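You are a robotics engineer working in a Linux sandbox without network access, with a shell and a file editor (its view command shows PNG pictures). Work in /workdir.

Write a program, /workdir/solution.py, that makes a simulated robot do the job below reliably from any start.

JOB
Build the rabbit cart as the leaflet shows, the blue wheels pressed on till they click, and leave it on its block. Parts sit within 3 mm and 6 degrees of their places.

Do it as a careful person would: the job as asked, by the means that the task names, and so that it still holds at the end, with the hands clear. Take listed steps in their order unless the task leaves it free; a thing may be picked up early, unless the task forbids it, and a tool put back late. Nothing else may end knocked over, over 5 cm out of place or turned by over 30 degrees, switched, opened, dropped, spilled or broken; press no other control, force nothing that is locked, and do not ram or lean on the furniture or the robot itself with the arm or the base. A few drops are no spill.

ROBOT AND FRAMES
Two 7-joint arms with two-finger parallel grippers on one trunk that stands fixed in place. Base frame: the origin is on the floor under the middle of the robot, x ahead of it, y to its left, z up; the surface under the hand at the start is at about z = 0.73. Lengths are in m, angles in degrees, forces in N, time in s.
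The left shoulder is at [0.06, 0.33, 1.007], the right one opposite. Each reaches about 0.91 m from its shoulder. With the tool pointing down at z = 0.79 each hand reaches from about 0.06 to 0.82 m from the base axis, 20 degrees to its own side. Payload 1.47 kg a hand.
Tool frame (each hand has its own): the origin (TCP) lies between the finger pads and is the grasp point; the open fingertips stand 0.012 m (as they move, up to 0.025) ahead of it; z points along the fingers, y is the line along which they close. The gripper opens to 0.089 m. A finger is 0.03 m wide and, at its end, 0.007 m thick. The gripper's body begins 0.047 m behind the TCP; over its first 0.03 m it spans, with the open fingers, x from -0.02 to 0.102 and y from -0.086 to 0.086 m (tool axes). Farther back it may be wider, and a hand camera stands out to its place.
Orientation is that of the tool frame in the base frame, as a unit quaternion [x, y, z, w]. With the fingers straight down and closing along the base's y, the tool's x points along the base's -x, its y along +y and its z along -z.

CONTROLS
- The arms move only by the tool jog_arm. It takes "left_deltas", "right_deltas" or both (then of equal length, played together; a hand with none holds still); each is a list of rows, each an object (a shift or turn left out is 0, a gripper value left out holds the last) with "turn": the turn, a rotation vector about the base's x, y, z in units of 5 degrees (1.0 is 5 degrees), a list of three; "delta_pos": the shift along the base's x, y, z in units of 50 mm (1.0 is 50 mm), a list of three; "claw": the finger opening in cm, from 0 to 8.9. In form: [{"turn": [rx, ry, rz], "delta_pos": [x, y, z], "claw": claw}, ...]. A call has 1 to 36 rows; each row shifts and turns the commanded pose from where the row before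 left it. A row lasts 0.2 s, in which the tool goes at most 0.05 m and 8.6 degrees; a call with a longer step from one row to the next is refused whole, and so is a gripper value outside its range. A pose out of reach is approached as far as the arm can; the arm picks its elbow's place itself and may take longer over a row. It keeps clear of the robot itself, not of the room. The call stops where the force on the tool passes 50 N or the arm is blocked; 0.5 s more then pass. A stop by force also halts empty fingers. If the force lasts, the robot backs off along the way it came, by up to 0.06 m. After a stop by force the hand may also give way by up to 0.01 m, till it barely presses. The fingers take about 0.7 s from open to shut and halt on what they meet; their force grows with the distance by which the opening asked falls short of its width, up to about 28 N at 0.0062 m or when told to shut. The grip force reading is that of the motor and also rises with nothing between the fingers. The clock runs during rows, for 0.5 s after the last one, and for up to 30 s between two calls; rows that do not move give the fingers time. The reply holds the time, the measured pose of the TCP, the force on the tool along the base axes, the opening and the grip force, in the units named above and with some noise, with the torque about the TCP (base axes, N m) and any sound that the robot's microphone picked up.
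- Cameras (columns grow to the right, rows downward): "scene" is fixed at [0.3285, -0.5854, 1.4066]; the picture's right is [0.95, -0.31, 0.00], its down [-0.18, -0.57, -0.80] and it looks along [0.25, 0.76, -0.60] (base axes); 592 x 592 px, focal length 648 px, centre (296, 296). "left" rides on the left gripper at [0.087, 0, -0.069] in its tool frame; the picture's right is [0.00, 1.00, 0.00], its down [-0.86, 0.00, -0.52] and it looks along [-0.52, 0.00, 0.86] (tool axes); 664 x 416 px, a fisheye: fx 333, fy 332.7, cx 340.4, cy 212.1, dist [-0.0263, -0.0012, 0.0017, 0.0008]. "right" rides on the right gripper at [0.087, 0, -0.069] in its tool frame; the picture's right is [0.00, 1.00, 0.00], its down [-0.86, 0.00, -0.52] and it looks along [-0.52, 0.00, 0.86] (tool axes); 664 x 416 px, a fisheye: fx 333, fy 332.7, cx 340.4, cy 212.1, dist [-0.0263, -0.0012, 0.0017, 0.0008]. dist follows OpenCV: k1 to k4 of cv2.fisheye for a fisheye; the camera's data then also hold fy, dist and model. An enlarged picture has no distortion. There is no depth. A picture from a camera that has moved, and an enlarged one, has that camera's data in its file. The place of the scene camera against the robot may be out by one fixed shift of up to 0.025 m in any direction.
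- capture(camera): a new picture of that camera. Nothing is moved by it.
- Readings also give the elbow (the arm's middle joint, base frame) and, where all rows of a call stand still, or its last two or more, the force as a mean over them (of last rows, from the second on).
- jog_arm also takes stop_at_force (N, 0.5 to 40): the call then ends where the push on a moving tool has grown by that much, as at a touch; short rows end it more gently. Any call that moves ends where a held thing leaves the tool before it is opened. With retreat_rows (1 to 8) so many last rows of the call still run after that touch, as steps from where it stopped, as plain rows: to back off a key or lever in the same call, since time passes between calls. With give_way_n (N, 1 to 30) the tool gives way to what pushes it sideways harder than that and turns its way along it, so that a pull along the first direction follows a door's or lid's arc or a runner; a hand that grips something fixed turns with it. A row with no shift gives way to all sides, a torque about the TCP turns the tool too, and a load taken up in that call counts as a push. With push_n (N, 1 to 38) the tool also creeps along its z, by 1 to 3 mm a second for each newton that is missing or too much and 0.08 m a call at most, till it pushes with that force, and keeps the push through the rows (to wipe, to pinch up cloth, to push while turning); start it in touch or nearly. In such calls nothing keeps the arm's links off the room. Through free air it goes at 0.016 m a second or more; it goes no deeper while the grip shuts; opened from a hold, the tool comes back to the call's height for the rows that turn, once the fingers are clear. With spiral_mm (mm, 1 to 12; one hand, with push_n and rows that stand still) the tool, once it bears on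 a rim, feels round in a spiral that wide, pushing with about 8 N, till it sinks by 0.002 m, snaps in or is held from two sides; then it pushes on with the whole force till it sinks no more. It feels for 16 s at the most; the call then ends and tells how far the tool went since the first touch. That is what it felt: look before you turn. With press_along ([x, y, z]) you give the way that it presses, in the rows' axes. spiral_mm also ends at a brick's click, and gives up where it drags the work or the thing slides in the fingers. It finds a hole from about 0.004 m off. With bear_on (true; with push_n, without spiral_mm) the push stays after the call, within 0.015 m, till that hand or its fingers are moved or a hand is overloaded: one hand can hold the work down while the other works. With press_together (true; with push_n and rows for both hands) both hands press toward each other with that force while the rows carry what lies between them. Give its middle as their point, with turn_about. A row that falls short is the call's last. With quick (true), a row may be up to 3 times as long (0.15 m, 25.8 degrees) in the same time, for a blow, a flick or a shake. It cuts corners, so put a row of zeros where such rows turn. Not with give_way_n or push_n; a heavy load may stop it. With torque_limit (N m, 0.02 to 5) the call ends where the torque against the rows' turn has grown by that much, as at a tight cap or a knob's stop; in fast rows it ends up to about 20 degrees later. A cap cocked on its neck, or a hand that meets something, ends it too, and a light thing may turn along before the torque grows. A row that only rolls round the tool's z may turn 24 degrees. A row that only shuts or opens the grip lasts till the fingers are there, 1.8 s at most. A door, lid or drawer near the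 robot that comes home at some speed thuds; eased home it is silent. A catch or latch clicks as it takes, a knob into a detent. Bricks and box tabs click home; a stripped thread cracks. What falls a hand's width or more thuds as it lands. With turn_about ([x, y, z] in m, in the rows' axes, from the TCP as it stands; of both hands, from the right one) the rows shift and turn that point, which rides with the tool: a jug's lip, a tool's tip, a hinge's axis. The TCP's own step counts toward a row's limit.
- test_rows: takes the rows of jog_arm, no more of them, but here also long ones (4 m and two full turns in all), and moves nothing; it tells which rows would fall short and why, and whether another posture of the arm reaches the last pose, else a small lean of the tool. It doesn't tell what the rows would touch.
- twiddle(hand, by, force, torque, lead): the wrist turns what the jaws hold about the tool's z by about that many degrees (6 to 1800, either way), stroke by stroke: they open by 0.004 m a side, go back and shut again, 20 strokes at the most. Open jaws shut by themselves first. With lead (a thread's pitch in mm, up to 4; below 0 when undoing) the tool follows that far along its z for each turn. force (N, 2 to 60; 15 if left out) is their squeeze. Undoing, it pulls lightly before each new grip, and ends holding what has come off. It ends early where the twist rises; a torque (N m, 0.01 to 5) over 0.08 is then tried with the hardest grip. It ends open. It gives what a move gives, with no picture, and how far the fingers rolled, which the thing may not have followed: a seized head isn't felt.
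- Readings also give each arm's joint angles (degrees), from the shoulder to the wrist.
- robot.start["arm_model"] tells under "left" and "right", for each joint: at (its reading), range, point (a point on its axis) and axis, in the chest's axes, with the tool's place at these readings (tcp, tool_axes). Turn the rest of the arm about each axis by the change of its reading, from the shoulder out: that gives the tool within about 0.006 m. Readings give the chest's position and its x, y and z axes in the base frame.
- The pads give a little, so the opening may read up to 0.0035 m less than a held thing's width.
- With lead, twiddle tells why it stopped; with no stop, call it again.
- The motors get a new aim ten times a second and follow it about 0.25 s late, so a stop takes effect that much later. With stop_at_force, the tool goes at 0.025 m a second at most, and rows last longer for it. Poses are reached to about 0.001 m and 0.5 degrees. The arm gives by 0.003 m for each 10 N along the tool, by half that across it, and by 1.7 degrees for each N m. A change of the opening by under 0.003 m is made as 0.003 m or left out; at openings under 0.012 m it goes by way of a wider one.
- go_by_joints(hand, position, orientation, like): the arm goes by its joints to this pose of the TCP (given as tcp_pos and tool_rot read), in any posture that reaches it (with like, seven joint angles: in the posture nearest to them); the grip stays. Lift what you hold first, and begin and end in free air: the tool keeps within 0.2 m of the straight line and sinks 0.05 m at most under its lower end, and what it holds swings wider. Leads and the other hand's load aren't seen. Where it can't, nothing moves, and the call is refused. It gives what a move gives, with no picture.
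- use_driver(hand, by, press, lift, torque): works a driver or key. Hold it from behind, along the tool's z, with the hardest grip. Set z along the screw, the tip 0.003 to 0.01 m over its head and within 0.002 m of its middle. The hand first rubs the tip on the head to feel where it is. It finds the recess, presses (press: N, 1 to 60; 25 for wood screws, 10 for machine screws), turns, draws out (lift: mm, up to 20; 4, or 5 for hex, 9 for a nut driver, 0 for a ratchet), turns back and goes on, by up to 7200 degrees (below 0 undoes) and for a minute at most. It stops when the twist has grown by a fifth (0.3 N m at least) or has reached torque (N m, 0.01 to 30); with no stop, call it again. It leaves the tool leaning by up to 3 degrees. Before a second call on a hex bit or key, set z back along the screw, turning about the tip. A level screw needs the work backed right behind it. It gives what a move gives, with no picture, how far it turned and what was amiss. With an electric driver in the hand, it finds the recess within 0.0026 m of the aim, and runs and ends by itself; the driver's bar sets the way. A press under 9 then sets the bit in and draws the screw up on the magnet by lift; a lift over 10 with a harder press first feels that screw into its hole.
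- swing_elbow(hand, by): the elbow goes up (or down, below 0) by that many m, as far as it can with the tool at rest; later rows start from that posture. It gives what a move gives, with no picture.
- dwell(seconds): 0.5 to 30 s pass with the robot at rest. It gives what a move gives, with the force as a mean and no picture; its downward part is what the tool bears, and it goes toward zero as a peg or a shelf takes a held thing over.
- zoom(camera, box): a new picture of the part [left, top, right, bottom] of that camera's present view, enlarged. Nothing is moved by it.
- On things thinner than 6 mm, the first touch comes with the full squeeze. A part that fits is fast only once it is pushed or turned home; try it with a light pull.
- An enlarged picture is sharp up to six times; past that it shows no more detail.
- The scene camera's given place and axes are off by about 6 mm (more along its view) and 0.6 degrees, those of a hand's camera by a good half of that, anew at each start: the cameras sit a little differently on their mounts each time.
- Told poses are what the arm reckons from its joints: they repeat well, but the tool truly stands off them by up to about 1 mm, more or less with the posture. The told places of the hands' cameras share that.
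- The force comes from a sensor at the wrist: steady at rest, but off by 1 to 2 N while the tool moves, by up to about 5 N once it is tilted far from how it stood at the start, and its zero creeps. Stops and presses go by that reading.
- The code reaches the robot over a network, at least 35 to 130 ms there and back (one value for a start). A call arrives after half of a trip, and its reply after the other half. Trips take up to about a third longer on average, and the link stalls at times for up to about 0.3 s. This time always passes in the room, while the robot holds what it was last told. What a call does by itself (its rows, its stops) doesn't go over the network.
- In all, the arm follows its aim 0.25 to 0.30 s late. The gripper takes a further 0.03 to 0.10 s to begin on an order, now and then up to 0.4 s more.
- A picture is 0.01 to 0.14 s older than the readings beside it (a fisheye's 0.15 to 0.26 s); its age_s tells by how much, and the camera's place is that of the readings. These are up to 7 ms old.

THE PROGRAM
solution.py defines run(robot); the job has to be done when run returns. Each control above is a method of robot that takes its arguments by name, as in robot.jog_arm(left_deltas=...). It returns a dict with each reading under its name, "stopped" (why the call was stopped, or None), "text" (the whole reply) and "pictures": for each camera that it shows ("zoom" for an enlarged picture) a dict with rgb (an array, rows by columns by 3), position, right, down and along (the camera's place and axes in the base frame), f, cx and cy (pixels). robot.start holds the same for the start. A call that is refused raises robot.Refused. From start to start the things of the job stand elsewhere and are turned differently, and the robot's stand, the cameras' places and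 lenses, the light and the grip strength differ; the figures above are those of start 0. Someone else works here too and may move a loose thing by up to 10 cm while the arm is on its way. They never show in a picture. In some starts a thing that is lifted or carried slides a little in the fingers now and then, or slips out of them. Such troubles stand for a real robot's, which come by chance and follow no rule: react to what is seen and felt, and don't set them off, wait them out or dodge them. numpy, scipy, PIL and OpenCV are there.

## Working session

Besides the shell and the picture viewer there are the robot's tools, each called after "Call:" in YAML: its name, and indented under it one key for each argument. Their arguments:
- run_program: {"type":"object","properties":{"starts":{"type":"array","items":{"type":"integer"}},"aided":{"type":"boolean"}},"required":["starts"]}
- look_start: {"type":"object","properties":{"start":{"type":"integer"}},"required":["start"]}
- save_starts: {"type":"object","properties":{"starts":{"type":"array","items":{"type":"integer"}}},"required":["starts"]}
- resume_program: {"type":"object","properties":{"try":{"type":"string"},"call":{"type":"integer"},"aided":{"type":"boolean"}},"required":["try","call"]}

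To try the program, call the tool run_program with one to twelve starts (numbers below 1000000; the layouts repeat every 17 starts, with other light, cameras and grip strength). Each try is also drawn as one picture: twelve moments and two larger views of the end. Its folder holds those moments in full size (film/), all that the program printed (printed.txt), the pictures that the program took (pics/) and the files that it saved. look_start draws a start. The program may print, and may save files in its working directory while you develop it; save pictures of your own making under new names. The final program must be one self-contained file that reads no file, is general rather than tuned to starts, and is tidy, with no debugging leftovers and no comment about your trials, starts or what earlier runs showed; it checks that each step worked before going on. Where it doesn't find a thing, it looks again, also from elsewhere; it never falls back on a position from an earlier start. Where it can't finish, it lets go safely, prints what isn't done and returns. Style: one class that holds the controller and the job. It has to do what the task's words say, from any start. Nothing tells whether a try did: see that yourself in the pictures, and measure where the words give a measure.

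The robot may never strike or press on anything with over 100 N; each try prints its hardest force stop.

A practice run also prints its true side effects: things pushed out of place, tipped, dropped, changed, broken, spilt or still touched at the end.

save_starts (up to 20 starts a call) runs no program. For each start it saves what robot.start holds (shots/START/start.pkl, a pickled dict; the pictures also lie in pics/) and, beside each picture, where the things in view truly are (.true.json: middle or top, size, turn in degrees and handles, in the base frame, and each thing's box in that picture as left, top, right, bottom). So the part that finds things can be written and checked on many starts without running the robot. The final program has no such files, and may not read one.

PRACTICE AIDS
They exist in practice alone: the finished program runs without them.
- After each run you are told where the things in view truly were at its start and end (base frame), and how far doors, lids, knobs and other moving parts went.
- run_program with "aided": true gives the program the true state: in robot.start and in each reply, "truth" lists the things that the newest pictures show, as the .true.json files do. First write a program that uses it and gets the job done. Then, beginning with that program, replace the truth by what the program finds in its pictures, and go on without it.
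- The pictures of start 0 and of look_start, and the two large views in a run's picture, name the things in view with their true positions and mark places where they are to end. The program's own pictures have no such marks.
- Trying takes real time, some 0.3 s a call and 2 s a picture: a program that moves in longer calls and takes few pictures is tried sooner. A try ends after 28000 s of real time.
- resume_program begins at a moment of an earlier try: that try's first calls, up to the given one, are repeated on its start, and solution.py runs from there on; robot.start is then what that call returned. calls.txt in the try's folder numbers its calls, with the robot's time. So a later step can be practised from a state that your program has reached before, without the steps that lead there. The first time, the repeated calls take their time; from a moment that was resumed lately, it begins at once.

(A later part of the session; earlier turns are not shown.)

```bash
cd /workdir; ls; cat dev/base.py; cat dev/geo.py
```

```text
dev
pics
runs
shots
show_truth.py
solution.py
start0
import pickle
import numpy as np
from scipy.spatial.transform import Rotation as Rot

def rot(axis, deg):
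    return Rot.from_rotvec(np.radians(deg)*np.asarray(axis, float)).as_matrix()
X,Y,Z=np.eye(3)
def tool(az, tilt=0., pitch=0.):
    """tool x at azimuth az, leaning by tilt so that the camera comes on top; then pitch about base y"""
    x=np.array([np.cos(np.radians(az)),np.sin(np.radians(az)),0.]); z=-Z; y=np.cross(z,x)
    R=np.stack([x,y,z],1)
    return rot(Y,-pitch)@R@rot(Y,tilt)

class Dev:
    def __init__(s, robot):
        s.robot=robot; s.r=robot.start; s.log=[]
    def pose(s,h):
        return np.array(s.r[h+'_tcp_pos']), Rot.from_quat(s.r[h+'_tool_rot']).as_matrix()
    def upd(s,r):
        s.r={**s.r, **r}; return r
    def rows(s,h,p,R,step=0.04,turn=7.,claw=None,n=None):
        p0,R0=s.pose(h)
        p=p0 if p is None else np.asarray(p,float); R=R0 if R is None else R
        d=p-p0; w=np.degrees(Rot.from_matrix(R@R0.T).as_rotvec())
        n=n or max(1,int(np.ceil(max(np.linalg.norm(d)/step,np.linalg.norm(w)/turn))))
        rows=[{'delta_pos':list(d/n/0.05),'turn':list(w/n/5)} for _ in range(n)]
        if claw is not None: rows[0]['claw']=claw*100
        return rows
    def move(s,h,p=None,R=None,step=0.04,turn=7.,claw=None,n=None,quiet=False,**kw):
        rows=s.rows(h,p,R,step,turn,claw,n)
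        for i in range(0,len(rows),36):
            r=s.upd(s.robot.jog_arm(**{h+'_deltas':rows[i:i+36]},**kw))
            if r['stopped']: break
        if not quiet: s.say(h,p,R)
        return r
    def say(s,h,p=None,R=None):
        q,Q=s.pose(h); r=s.r
        print(h,'t',r['clock'],'p',q,'err',None if p is None else np.round((q-p)*1000,1),None if R is None else np.round(np.degrees(Rot.from_matrix(Q@R.T).as_rotvec()),2),'F',r[h+'_force'],'T',r[h+'_wrist_torque'],'w',r[h+'_width'],r[h+'_gripper_force'],'J',r[h+'_joint angles'],'STOP',r['stopped'])
    def claw(s,h,w):
        r=s.upd(s.robot.jog_arm(**{h+'_deltas':[{'claw':w*100}]})); s.say(h); return r
    def joints(s,h,p,R,like=None):
        kw={} if like is None else {'like':like}
        r=s.upd(s.robot.go_by_joints(hand=h,position=list(p),orientation=list(Rot.from_matrix(R).as_quat()),**kw)); s.say(h,p,R); return r
    def keep(s,tag,cam,pic,r):
        s.log.append(dict(tag=tag,cam=cam,pic=pic,read={k:v for k,v in s.r.items() if k not in('pictures','arm_model')}))
        from PIL import Image
        Image.fromarray(pic['rgb']).save('v_%s.png'%tag)
        return pic
    def cap(s,cam,tag):
        r=s.upd(s.robot.capture(camera=cam)); return s.keep(tag,cam,r['pictures'][cam],r)
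    def pix(s,h,P):
        p,R=s.pose(h)
        c=p+R@np.array([.087,0,-.069]); C=R@np.array([[0,1,0],[-.856,0,-.517],[-.517,0,.856]]).T
        v=C.T@(np.asarray(P)-c); rr=np.hypot(v[0],v[1]); th=np.arctan2(rr,v[2]); td=th*(1-.0263*th**2)
        return np.array([340.4+333*td*v[0]/rr,212.1+333*td*v[1]/rr]), np.linalg.norm(v)
    def zoom(s,h,P,size,tag):
        u,d=s.pix(h,P); a=min(333*size/d/2,207)
        u=np.clip(u,a,[664-a,416-a])
        r=s.upd(s.robot.zoom(camera=h,box=[int(u[0]-a),int(u[1]-a),int(u[0]+a),int(u[1]+a)])); return s.keep(tag,h,r['pictures']['zoom'],r)
    def szoom(s,P,size,tag):
        c=s.robot.start['pictures']['scene']; v=np.asarray(P)-c['position']; d=v@c['along']
        u=np.array([c['cx']+c['f']*(v@c['right'])/d,c['cy']+c['f']*(v@c['down'])/d]); a=c['f']*size/d/2
        u=np.clip(u,a,592-a)
        r=s.upd(s.robot.zoom(camera='scene',box=[int(u[0]-a),int(u[1]-a),int(u[0]+a),int(u[1]+a)])); return s.keep(tag,'scene',r['pictures']['zoom'],r)
    def save(s):
        pickle.dump(s.log,open('log.pkl','wb'))

class Dev2(Dev):
    """keeps the commanded pose"""
    def __init__(s,robot):
        super().__init__(robot); s.cmd={h:s.pose(h) for h in('left','right')}
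        np.set_printoptions(precision=4,suppress=True,linewidth=250)
    def mk(s,h,p,R,step,turn,n=None):
        p0,R0=s.cmd[h]; p=p0 if p is None else np.asarray(p,float); R=R0 if R is None else R
        d=p-p0; w=np.degrees(Rot.from_matrix(R@R0.T).as_rotvec())
        n=n or max(1,int(np.ceil(max(np.linalg.norm(d)/step,np.linalg.norm(w)/turn))))
        s.cmd[h]=(p,R)
        return [{'delta_pos':list(d/n/0.05),'turn':list(w/n/5)} for _ in range(n)]
    def go(s,h,p=None,R=None,step=.04,turn=7.,claw=None,still=2,tag='',**kw):
        rows=s.mk(h,p,R,step,turn)+[{}]*still
        if claw is not None: rows[0]['claw']=claw*100
        for i in range(0,len(rows),36):
            r=s.upd(s.robot.jog_arm(**{h+'_deltas':rows[i:i+36]},**kw))
            if r['stopped']: break
        s.tell(h,tag,r)
        if r['stopped']: s.cmd[h]=s.pose(h)
        return r
    def both(s,dl,dr,n=1,still=2,tag='',**kw):
        L=s.mk('left',s.cmd['left'][0]+dl,None,1,1,n)+[{}]*still; R=s.mk('right',s.cmd['right'][0]+dr,None,1,1,n)+[{}]*still
        r=s.upd(s.robot.jog_arm(left_deltas=L,right_deltas=R,**kw)); s.tell('left',tag,r); s.tell('right',tag,r); return r
    def tell(s,h,tag,r):
        q,Q=s.pose(h); p,R=s.cmd[h]
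        extra={k:v for k,v in r.items() if not k.startswith(('left_','right_','chest')) and k not in('text','clock','pictures','truth','stopped') and 'joints allow' not in k}
        print(tag,h[0],'t',r.get('clock'),q,'e',np.round((q-p)*1000,1),np.round(np.degrees(Rot.from_matrix(Q@R.T).as_rotvec()),1),'F',s.r[h+'_force'],'w',s.r[h+'_width'],s.r[h+'_gripper_force'],r['stopped'] or '',extra or '')
    def grip(s,h,w,tag='grip'):
        r=s.upd(s.robot.jog_arm(**{h+'_deltas':[{'claw':w*100},{},{}]})); s.tell(h,tag,r); return r
    def truth(s,*names):
        r=s.robot.capture(camera='scene')
        for t in r.get('truth',[]):
            if any(n in t['name'] for n in names): print('   TRUTH',t['name'],t['centre'],t['yaw'],t['tilt'])

def resumed(robot):
    d=Dev2.__new__(Dev2); d.robot=robot; d.log=[]; d.r=robot.dwell(seconds=.5); d.cmd={h:d.pose(h) for h in('left','right')}
    np.set_printoptions(precision=4,suppress=True,linewidth=250)
    return d
import pickle, numpy as np, cv2
from scipy.spatial.transform import Rotation as Rot
from scipy.optimize import least_squares
from scipy.ndimage import map_coordinates, gaussian_filter
np.set_printoptions(precision=2,suppress=True,linewidth=200)
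def camRT(pic):
    C=np.stack([pic['right'],pic['down'],pic['along']],1); u,_,v=np.linalg.svd(C)
    return u@v, np.array(pic['position'],float)
def proj(pic,C,c,P):
    v=(np.atleast_2d(P)-c)@C
    if pic.get('model')=='fisheye':
        r=np.hypot(v[:,0],v[:,1])+1e-12; th=np.arctan2(r,v[:,2]); k=pic['dist']
        td=th*(1+k[0]*th**2+k[1]*th**4+k[2]*th**6+k[3]*th**8)
        return np.stack([pic['cx']+pic['f']*td*v[:,0]/r,pic['cy']+pic['fy']*td*v[:,1]/r],1)-OFF
    z=np.where(v[:,2]>1e-3,v[:,2],1e-3)
    return np.stack([pic['cx']+pic['f']*v[:,0]/z,pic['cy']+pic.get('fy',pic['f'])*v[:,1]/z],1)-OFF
OFF=0.5
def ray(pic,C,u):
    u=np.atleast_2d(u)+OFF
    a=np.stack([(u[:,0]-pic['cx'])/pic['f'],(u[:,1]-pic['cy'])/pic.get('fy',pic['f'])],1)
    if pic.get('model')=='fisheye':
        td=np.linalg.norm(a,axis=1)+1e-12; th=td.copy(); k=pic['dist']
        for _ in range(8): th=td/(1+k[0]*th**2+k[1]*th**4+k[2]*th**6+k[3]*th**8)
        v=np.c_[a/td[:,None]*np.sin(th)[:,None],np.cos(th)]
    else: v=np.c_[a,np.ones(len(a))]
    v=v@C.T
    return v/np.linalg.norm(v,axis=1)[:,None]
def gridfit(pic,board,verbose=False):
    C,c=camRT(pic); rgb=pic['rgb'].astype(float); H,W=rgb.shape[:2]
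    g=rgb.mean(2); 
    P=[];T=[]
    xs=board[0]-.15+.02*np.arange(16); ys=board[1]-.27+.02*np.arange(28)
    for x in xs:
        for y in ys[:-1]:
            for o in(.005,.01,.015): P.append([x,y+o,.75]);T.append([0,1,0])
    for y in ys:
        for x in xs[:-1]:
            for o in(.005,.01,.015): P.append([x+o,y,.75]);T.append([1,0,0])
    P=np.array(P);T=np.array(T,float)
    sm=cv2.GaussianBlur(rgb,(0,0),2.0)
    mat=(sm[...,1]>1.15*sm[...,0])&(sm[...,2]>1.02*sm[...,0])&(sm[...,1]>sm[...,2])&(sm[...,1]>30)
    mat=cv2.erode(mat.astype(np.uint8),np.ones((9,9)))>0
    for it,rng in enumerate([.008,.004,.002,.001,.001]):
        u=proj(pic,C,c,P); t=proj(pic,C,c,P+T*1e-4)-u; t/=np.linalg.norm(t,axis=1)[:,None]+1e-12; n=np.c_[-t[:,1],t[:,0]]
        dist=np.linalg.norm(P-c,axis=1); sc=pic['f']/np.median(dist[(u[:,0]>0)&(u[:,0]<W)&(u[:,1]>0)&(u[:,1]<H)])
        ok=(u[:,0]>8)&(u[:,0]<W-8)&(u[:,1]>8)&(u[:,1]<H-8)&((P-c)@C[:,2]>.03)
        idx=np.where(ok)[0]; idx=idx[mat[u[idx,1].astype(int),u[idx,0].astype(int)]]
        sg=max(.9,sc*.0003)
        rid=gaussian_filter(g,sg)-gaussian_filter(g,3*sg)
        R=max(3,int(rng*sc*.8)); s=np.arange(-R,R+.01,.5)
        prof=0
        for a in(-2,-1,0,1,2):
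            q=u[idx,None]+s[None,:,None]*n[idx,None]+a*1.5*t[idx,None]
            prof=prof+map_coordinates(rid,[q[...,1],q[...,0]],order=1,mode='nearest')/5
        k=prof[:,1:-1].argmax(1)+1; r=np.arange(len(idx)); a,b,cc=prof[r,k-1],prof[r,k],prof[r,k+1]
        good=(b>1.5)&(b>=a)&(b>=cc); d=s[k]+.5*.5*(a-cc)/(a-2*b+cc-1e-9)
        idx=idx[good]; tgt=u[idx]+d[good,None]*n[idx]; nn=n[idx]
        def res(x):
            return ((proj(pic,C@Rot.from_rotvec(x[3:]).as_matrix(),c+x[:3],P[idx])-tgt)*nn).sum(1)
        o=least_squares(res,np.zeros(6),loss='cauchy',f_scale=max(.5,R/6),x_scale=1e-3)
        C=C@Rot.from_rotvec(o.x[3:]).as_matrix(); c=c+o.x[:3]
    return C,c,len(idx),np.median(np.abs(o.fun))

def circle(c,a,b,r,n=40,inward=False):
    t=np.linspace(0,2*np.pi,n,endpoint=False); a=np.array(a,float); b=np.array(b,float)
    N=np.cos(t)[:,None]*a+np.sin(t)[:,None]*b; T=-np.sin(t)[:,None]*a+np.cos(t)[:,None]*b
    return np.array(c)+r*N,T,N
def line(p,q,nrm,n=12,m=.1):
    t=np.linspace(m,1-m,n)[:,None]; p=np.array(p,float);q=np.array(q,float)
    return p+t*(q-p),np.tile((q-p)/np.linalg.norm(q-p),(n,1)),np.tile(np.array(nrm,float),(n,1))
def search(pic,C,c,P,T,N,w,rng,thr=2.):
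    """edge where w.rgb falls along N"""
    H,W=pic['rgb'].shape[:2]
    u=proj(pic,C,c,P); t=proj(pic,C,c,P+T*1e-4)-u; t/=np.linalg.norm(t,axis=1)[:,None]+1e-12; n=np.c_[-t[:,1],t[:,0]]
    n*=np.sign(((proj(pic,C,c,P+N*1e-4)-u)*n).sum(1))[:,None]
    g=gaussian_filter(pic['rgb'].astype(float)@np.array(w,float),.8)
    R=max(2.5,rng*pic['f']/np.median(np.linalg.norm(P-c,axis=1))); s=np.arange(-int(R)-1,int(R)+1.01,.5)
    prof=0
    for a in(-1,0,1):
        q=u[:,None]+s[None,:,None]*n[:,None]+a*t[:,None]
        prof=prof+map_coordinates(g,[q[...,1],q[...,0]],order=1,mode='nearest')/3
    gr=prof[:,:-2]-prof[:,2:]; s=s[1:-1]
    k=gr[:,1:-1].argmax(1)+1; r=np.arange(len(u)); a,b,cc=gr[r,k-1],gr[r,k],gr[r,k+1]
    ok=(b>thr)&(b>=a)&(b>=cc)&(u[:,0]>3)&(u[:,0]<W-3)&(u[:,1]>3)&(u[:,1]<H-3)
    d=s[k]+.25*(a-cc)/(a-2*b+cc-1e-9)
    return u+d[:,None]*n,n,ok
def shapefit(views,model,x0,rngs=(.002,.001,.0005,.0004),draw=None,prior=10):
    x=np.array(x0,float)
    for rng in rngs:
        obs=[]
        for pic,C,c in views:
            obs.append([search(pic,C,c,P,T,N,w,rng) for (P,T,N),w in model(x,c,pic)])
        xs=x.copy()
        def res(x):
            out=[(x-xs)/prior]
            for (pic,C,c),ob in zip(views,obs):
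                for ((P,T,N),w),(tg,n,ok) in zip(model(x,c,pic),ob):
                    out.append((((proj(pic,C,c,P)-tg)*n).sum(1)*np.linalg.norm(P-c,axis=1)/pic['f']*1000)[ok])
            return np.concatenate(out)
        o=least_squares(res,x,loss='cauchy',f_scale=max(.1,rng*200)); x=o.x
    print('n',len(o.fun),'med',round(np.median(np.abs(o.fun)),3))
    if draw:
        ims=[]
        for (pic,C,c),ob in zip(views,obs):
            im=pic['rgb'].copy()
            for ((P,T,N),w),(tg,n,ok) in zip(model(x,c,pic),ob):
                for u,k in zip(proj(pic,C,c,P),ok):
                    if abs(u).max()<3000: cv2.circle(im,(int(u[0]*16),int(u[1]*16)),16,(255,0,255) if k else (255,255,255),-1,cv2.LINE_AA,4)
            ims.append(im)
        cv2.imwrite(draw,np.hstack(ims)[...,::-1])
    return x
def onplane(v,u,axis,val):
    pic,C,c=v; d=ray(pic,C,np.array(u,float)); return c+d*((val-c[axis])/d[:,axis])[:,None]
```

```bash
cd /workdir; ls dev runs runs/*; cat dev/a1.py; cat dev/a2.py; cat dev/ik.py; cat dev/mosaic.py
```

```text
dev:
a1.py
a2.py
base.py
e1.py
e2.py
e3.py
e4.py
e5.py
e6.py
e7.py
e8.py
geo.py
ik.py
mosaic.py

runs:
001_start0
003_start0
004_start0
005_start0
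006_start0
007_start0
008_start0
009_start0
010_start0

runs/001_start0:
calls.txt
film
film.png
pics
printed.txt
solution.py
z_axles.png
z_blue.png
z_body.png
z_carrots.png
z_leaf.png
z_leafa.png
z_leafb.png
z_leafc.png

runs/003_start0:
calls.txt
film
film.png
log.pkl
log2.pkl
pics
printed.txt
solution.py
v_L_blue.png
v_L_bluez.png
v_L_hole.png
v_L_rabz.png
v_L_red.png
v_L_redz.png
v_L_side.png
v_L_side2.png
v_L_side2z.png
v_L_sidez.png
v_L_top.png
v_L_topz.png
v_R_blue.png
v_R_bluez.png
v_R_top.png
v_R_topz.png

runs/004_start0:
calls.txt
film
film.png
log.pkl
pics
printed.txt
solution.py
v_fing0.png
v_fing20.png
v_fing40.png
v_fing60.png
v_fing89.png

runs/005_start0:
calls.txt
film
film.png
pics
printed.txt
solution.py

runs/006_start0:
calls.txt
film
film.png
log.pkl
pics
printed.txt
solution.py
v_at0.png
v_at1.png
v_bfront.png
v_bfront0.png
v_bheld.png
v_bon.png
v_bon2.png
v_bpre.png
v_front0.png
v_front1.png
v_grip0.png
v_grip1.png
v_held0.png
v_held1.png
v_in1_0.png
v_in1_1.png
v_in4_0.png
v_in4_1.png
v_pre0.png
v_pre1.png
v_sc.png
v_tip0.png
v_tip1.png

runs/007_start0:
calls.txt
film
film.png
log.pkl
pics
printed.txt
solution.py
v_bfront.png
v_bheld.png
v_bon.png
v_bon2.png
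v_ron2.png

runs/008_start0:
calls.txt
film
film.png
log.pkl
pics
printed.txt
solution.py

runs/009_start0:
calls.txt
film
film.png
log.pkl
pics
printed.txt
solution.py
v_bon2.png

runs/010_start0:
calls.txt
film
film.png
log.pkl
pics
printed.txt
solution.py
v_bfront.png
v_bon2.png
import sys; sys.path.insert(0,'dev')
from geo import *
log=pickle.load(open(sys.argv[1]+'/log.pkl','rb')); board=[float(a) for a in sys.argv[2:4]]
for e in log:
    pic=e['pic'];h=e['cam']
    if h=='scene': continue
    R=Rot.from_quat(e['read'][h+'_tool_rot']).as_matrix();p=np.array(e['read'][h+'_tcp_pos'])
    C0,c0=camRT(pic)
    try: C,c,n,m=gridfit(pic,board)
    except Exception as ex: print(e['tag'],ex); continue
    e['true']=(C,c)
    print('%-10s'%e['tag'],'f%.0f'%pic['f'],pic.get('fy'),'told',1000*R.T@(c0-p),np.degrees(Rot.from_matrix(R.T@C0).as_rotvec()),'| dpos tool',1000*R.T@(c-c0),'drot',np.degrees(R.T@Rot.from_matrix(C@C0.T).as_rotvec()),n,round(m,2))
pickle.dump(log,open(sys.argv[1]+'/log2.pkl','wb'))
import sys; sys.path.insert(0,'dev')
from geo import *
log=pickle.load(open('runs/003_start0/log2.pkl','rb'))
V={e['tag']:(e['pic'],*e['true']) for e in log if 'true' in e}
B=np.array([.66,.05,0]);k=1992/1932
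X,Y,Z=np.eye(3)
print('deck',1000*(onplane(V['L_topz'],np.array([[219,311],[219,392],[374,345],[434,359],[140,262],[505,436]])*k,2,.818)-B))
print('side',1000*(onplane(V['L_side2z'],(np.array([[1478,343],[1743,342],[1380,249],[1843,247],[1386,266],[1838,264],[1438,365],[1788,363],[1388,316],[1838,316],[1356,237],[1866,232],[1533,366],[1690,364],[1538,397]])-[1288,0])*k,1,.0875)-B))
def deck(x,c,pic):
    hx,hy1,hy2,r,z,s0,s1,sy0,sy1=x/1000; w=(-1,1,0); w=(1,-1,0)
    o=B+[0,0,z]
    return [(circle(o+[hx,hy1,0],X,Y,r),w),(circle(o+[hx,hy2,0],X,Y,r),w),(line(o+[s0,sy0,0],o+[s1,sy0,0],-Y),w),(line(o+[s0,sy1,0],o+[s1,sy1,0],Y),w),(line(o+[s0,sy0,0],o+[s0,sy1,0],-X,4,.3),w),(line(o+[s1,sy0,0],o+[s1,sy1,0],X,4,.3),w)]
print(shapefit([V[t] for t in('L_topz','R_topz','L_side2z')],deck,[38.5,-15,15,8.5,818,-42,-20,-2.7,2.7],rngs=(.003,.002,.001,.0005),draw='pics/f1.png'))
def side(x,c,pic):
    x0,x1,z,r,sx0,sx1,sz0,sz1,zb,y,xc,zc,xb=x/1000; w=(-1,-1,0); o=B+[0,y,0]; yl=(.5,.5,-1); e=(1,-1,0)
    return [(circle(o+[x0,0,z],X,Z,r),w),(circle(o+[x1,0,z],X,Z,r),w),(line(o+[sx0,0,sz0],o+[sx1,0,sz0],-Z),yl),(line(o+[sx0,0,sz1],o+[sx1,0,sz1],Z),yl),(line(o+[sx0,0,sz0],o+[sx0,0,sz1],-X,4,.3),yl),(line(o+[sx1,0,sz0],o+[sx1,0,sz1],X,4,.3),yl),
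     (line(o+[-.056,0,zb],o+[-.028,0,zb],-Z),e),(line(o+[.056,0,zb],o+[.028,0,zb],-Z),e),(line(o+[xb,0,zb],o+[xc,0,zc],X-Z),e),(line(o+[-xb,0,zb],o+[-xc,0,zc],-X-Z),e),(line(o+[xc,0,zc],o+[xc,0,.82],X),e),(line(o+[-xc,0,zc],o+[-xc,0,.82],-X),e)]
print(shapefit([V[t] for t in('L_sidez','L_side2z','L_hole')],side,[-43,43,779,4.2,-66,66,814,820,770,37.5,72,792,60],rngs=(.003,.002,.001,.0005),draw='pics/f2.png'))
import pickle,numpy as np
from scipy.spatial.transform import Rotation as Rot
from scipy.optimize import least_squares
import sys; sys.path.insert(0,'/workdir/dev')
from base import *
st=pickle.load(open('/workdir/shots/0/start.pkl','rb'))
def fk(h,q):
    m=st['arm_model'][h]; R=np.eye(3); t=np.zeros(3)
    for a,p,ax,qq in zip(m['at'],m['point'],m['axis'],q):
        Ri=Rot.from_rotvec(np.radians(qq-a)*np.array(ax)/np.linalg.norm(ax)).as_matrix(); p=np.array(p)
        t=t+R@(p-Ri@p); R=R@Ri
    return R@np.array(m['tcp'])+t+[0,0,1.007], R@np.array(m['tool_axes']).T
def ik(h,p,R,q0=None):
    m=st['arm_model'][h]; lo,hi=np.array(m['range']).T
    q0=np.array([15,35,0,85,40,70,-90.]) if q0 is None else q0
    def res(q):
        P,Q=fk(h,q); return np.r_[(P-p)*1000,np.degrees(Rot.from_matrix(Q@R.T).as_rotvec())*5,(q-q0)*.002]
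    o=least_squares(res,q0,bounds=(lo,hi)); return o.x,np.linalg.norm(o.fun[:6])
if __name__=='__main__':
    np.set_printoptions(precision=0,suppress=True,linewidth=200)
    for B in ([.76,0],[.76,-.1],[.76,.05],[.56,-.1],[.56,.05],[.66,-.1]):
        B=np.array([*B,0]); print('B',B*1000)
        for name,h,p,az,tilt in [('rear L','left',[.045,.06,.785],-90,45),('rear L pre','left',[.045,.16,.82],-90,45),('rear R','right',[.045,-.06,.785],90,45),('rear R pre','right',[.045,-.12,.83],90,45),('pick outer','left',[-.15,.27,.78],-90,45),('pick blue','right',[-.15,-.14,.78],90,45),('carrot','right',[.038,.015,.88],90,0),('carrot25','right',[.038,.015,.88],25,30),('carrotpick','right',[.015,-.24,.81],25,30),('rabbit','right',[-.03,0,.89],180,0),('rabbit0','right',[-.03,0,.89],0,0)]:
            out=[]
            for pitch in (0,15,30):
                q,e=ik(h,B+p,tool(az,tilt,pitch)); out.append('%5.1f %-38s'%(e,q))
            print('  %-11s'%name,*out)
import sys
from PIL import Image, ImageDraw
out=sys.argv[1]; cols=int(sys.argv[2]); fs=sys.argv[3:]
ims=[Image.open(f).convert('RGB') for f in fs]
w=max(i.width for i in ims); h=max(i.height for i in ims)
M=Image.new('RGB',(w*cols,h*((len(ims)+cols-1)//cols)))
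for k,(f,i) in enumerate(zip(fs,ims)):
    ImageDraw.Draw(i).text((3,3),f.split('/')[-1],fill=(255,255,0))
    M.paste(i,((k%cols)*w,(k//cols)*h))
M.save(out); print(M.size)
```

View /workdir/start0/pics/000_scene.png

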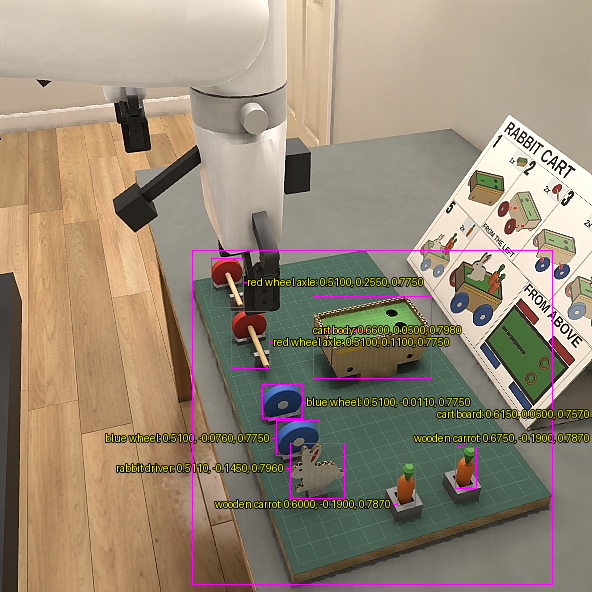

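```bash
cd /workdir; python3 dev/mosaic.py pics/m1.png 3 runs/001_start0/z_leaf.png runs/001_start0/z_leafa.png runs/001_start0/z_leafb.png runs/001_start0/z_leafc.png runs/001_start0/z_carrots.png runs/001_start0/z_axles.png; python3 dev/mosaic.py pics/m2.png 3 runs/003_start0/v_L_rabz.png runs/003_start0/v_L_redz.png runs/003_start0/v_R_bluez.png runs/003_start0/v_L_topz.png runs/003_start0/v_L_side2z.png runs/003_start0/v_L_bluez.png; cat dev/e4.py; cat dev/e8.py; cat shots/0/pics/*scene*.true.json | head -c 3000
```

```text
(1776, 1184)
(1992, 1328)
def run(robot):
    d=Dev2(robot)
    try:
        B=np.array([.66,.05,0]); T=40
        RL=tool(-90,T); RR=tool(90,T); g=np.array([.0093,0,.0178])
        d.go('right',[.5,-.2,1.0],RR)
        for k,(wy,hx) in enumerate([(.249,.045),(.104,-.045)]):
            W=B+[-.15,wy,.7755]; P=W-RL@g
            d.go('left',P+[0,0,.13],RL,claw=.064)
            d.go('left',P+[0,0,.04]); d.zoom('left',W+[0,-.04,0],.13,'pre%d'%k)
            d.go('left',P,step=.015,stop_at_force=6); d.zoom('left',W+[0,-.04,0],.13,'at%d'%k)
            d.grip('left',0); d.zoom('left',W+[0,-.04,0],.13,'grip%d'%k)
            d.go('left',P+[0,0,.06],step=.02); d.zoom('left',W+[0,-.04,.06],.13,'held%d'%k)
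            H=B+[hx,.0375,.7813]; W=H+[0,.094+.006,0]; P=W-RL@g
            d.go('left',P+[0,.01,.06]); d.go('left',P+[0,.01,0],step=.02); d.go('left',P)
            d.zoom('left',H+[0,.04,0],.16,'front%d'%k); d.zoom('left',H,.04,'tip%d'%k); d.truth('axle','body')
            d.go('left',P+[0,-.015,0],step=.004,stop_at_force=4,tag='in1'); d.zoom('left',H+[0,.04,0],.16,'in1_%d'%k)
            d.go('left',P+[0,-.07,0],step=.005,stop_at_force=4,tag='in2')
            d.go('left',P+[0,-.085,0],step=.003,stop_at_force=4,tag='in3')
            d.go('left',P+[0,-.092,0],step=.003,stop_at_force=4,tag='in4'); d.zoom('left',H+[0,.0,0],.16,'in4_%d'%k);d.truth('axle','body')
            if k==0:
                d.grip('left',.064); d.go('left',P+[0,-.06,.05],step=.02); d.truth('axle','body')
        W=B+[-.15,-.061,.7755]; P=W-RR@g
        d.go('right',P+[0,0,.13],RR,claw=.064)
        d.go('right',P+[0,0,.04]); d.zoom('right',W,.1,'bpre')
        d.go('right',P,step=.015,stop_at_force=6); d.grip('right',0)
        d.go('right',P+[0,0,.08],step=.02); d.zoom('right',W+[0,0,.08],.08,'bheld'); d.truth('blue','rabbit')
        W=B+[-.045,-.0375-.011-.006-.006,.7813]; P=W-RR@g
        d.go('right',P+[0,-.02,.08]); d.go('right',P+[0,-.02,0],step=.02); d.zoom('right',W,.1,'bfront0'); d.go('right',P,step=.01); d.zoom('right',W,.1,'bfront')
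        d.szoom(B+[0,0,.85],.4,'sc')
        for i in range(5): d.go('right',P+[0,.004+.002*i,0],tag='on',still=3)
        d.zoom('right',W,.1,'bon')
        for i in range(9):
            r=d.both(np.array([0,-.001,0]),np.array([0,.001,0]),still=3,tag='press')
            if 'click' in r['text']: print(r['text'][-300:]); break
        d.zoom('right',W,.1,'bon2');d.truth('axle','body','blue')
    finally:
        d.save()
def run(robot):
    d=resumed(robot)
    try:
        B=np.array([.66,.05,0]); T=40
        RL=tool(-90,T); RR=tool(90,T); g=np.array([.0093,0,.0178])
        W=B+[-.15,-.061,.7755]; P=W-RR@g
        d.go('right',P+[0,0,.13],RR,claw=.064)
        d.go('right',P+[0,0,.04]); 
        d.go('right',P,step=.015,stop_at_force=6); d.grip('right',0)
        d.go('right',P+[0,0,.08],step=.02)
        W=B+[.0455,-.0375-.012-.006-.006,.7805]; P=W-RR@g; L=d.cmd['left'][0].copy()
        d.go('right',P+[0,-.02,.08]); d.go('right',P+[0,-.02,0],step=.02); d.go('right',P,step=.01); d.zoom('right',W+[0,.01,0],.07,'bfront')
        d.go('right',P+[0,.013,0],step=.002)
        for i in range(22):
            pl,pr=d.pose('left')[0],d.pose('right')[0]
            dl=.7*(L-pl); dr=.7*(P-pr); 
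            dl[1]=-.0015+.5*(L-pl)[1]; dr[1]=.0015+.5*(L-pl)[1]
            r=d.both(dl,dr,still=2,tag='press')
            if 'click' in r['text'] or abs(r['right_force'][1])>36: print(r['text'][-300:]); break
        d.truth('axle','body','blue')
        d.zoom('right',P+[0,.035,-.008],.07,'bon2')
        for i in range(8): d.both(np.array([0,.004,0]),np.array([0,-.004,0]),still=3,tag='back')
        d.truth('axle','body','blue')
    finally:
        d.save()
{"time_s": 0.0, "things": [{"name": "red wheel axle", "centre": [0.51, 0.255, 0.775], "size": [0.051, 0.051, 0.1], "yaw": 90.0, "tilt": 90, "foot_top_z": [0.75, 0.801], "box": [211, 258, 243, 307]}, {"name": "wooden carrot", "centre": [0.6, -0.19, 0.787], "size": [0.018, 0.018, 0.074], "yaw": -90.0, "tilt": 0, "foot_top_z": [0.75, 0.824], "box": [397, 463, 415, 505]}, {"name": "red wheel axle", "centre": [0.51, 0.11, 0.775], "size": [0.051, 0.051, 0.1], "yaw": 90.0, "tilt": 90, "foot_top_z": [0.75, 0.801], "box": [231, 311, 269, 368]}, {"name": "wooden carrot", "centre": [0.675, -0.19, 0.787], "size": [0.018, 0.018, 0.074], "yaw": -90.0, "tilt": 0, "foot_top_z": [0.75, 0.824], "box": [455, 447, 476, 488]}, {"name": "rabbit driver", "centre": [0.511, -0.145, 0.796], "size": [0.005, 0.064, 0.093], "yaw": -90.0, "tilt": 0, "foot_top_z": [0.75, 0.843], "box": [290, 443, 344, 498]}, {"name": "blue wheel", "centre": [0.51, -0.011, 0.775], "size": [0.051, 0.051, 0.012], "yaw": -64.0, "tilt": 90, "foot_top_z": [0.75, 0.801], "box": [262, 384, 302, 418]}, {"name": "blue wheel", "centre": [0.51, -0.076, 0.775], "size": [0.051, 0.051, 0.012], "yaw": -64.0, "tilt": 90, "foot_top_z": [0.75, 0.801], "box": [276, 420, 319, 455]}, {"name": "cart body", "centre": [0.66, 0.05, 0.798], "size": [0.075, 0.144, 0.057], "yaw": -90.0, "tilt":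 0, "foot_top_z": [0.77, 0.827], "box": [313, 296, 431, 378]}, {"name": "cart board", "centre": [0.615, 0.05, 0.757], "size": [0.56, 0.32, 0.054], "yaw": -90.0, "tilt": 0, "foot_top_z": [0.73, 0.784], "box": [192, 250, 552, 584]}]}
```

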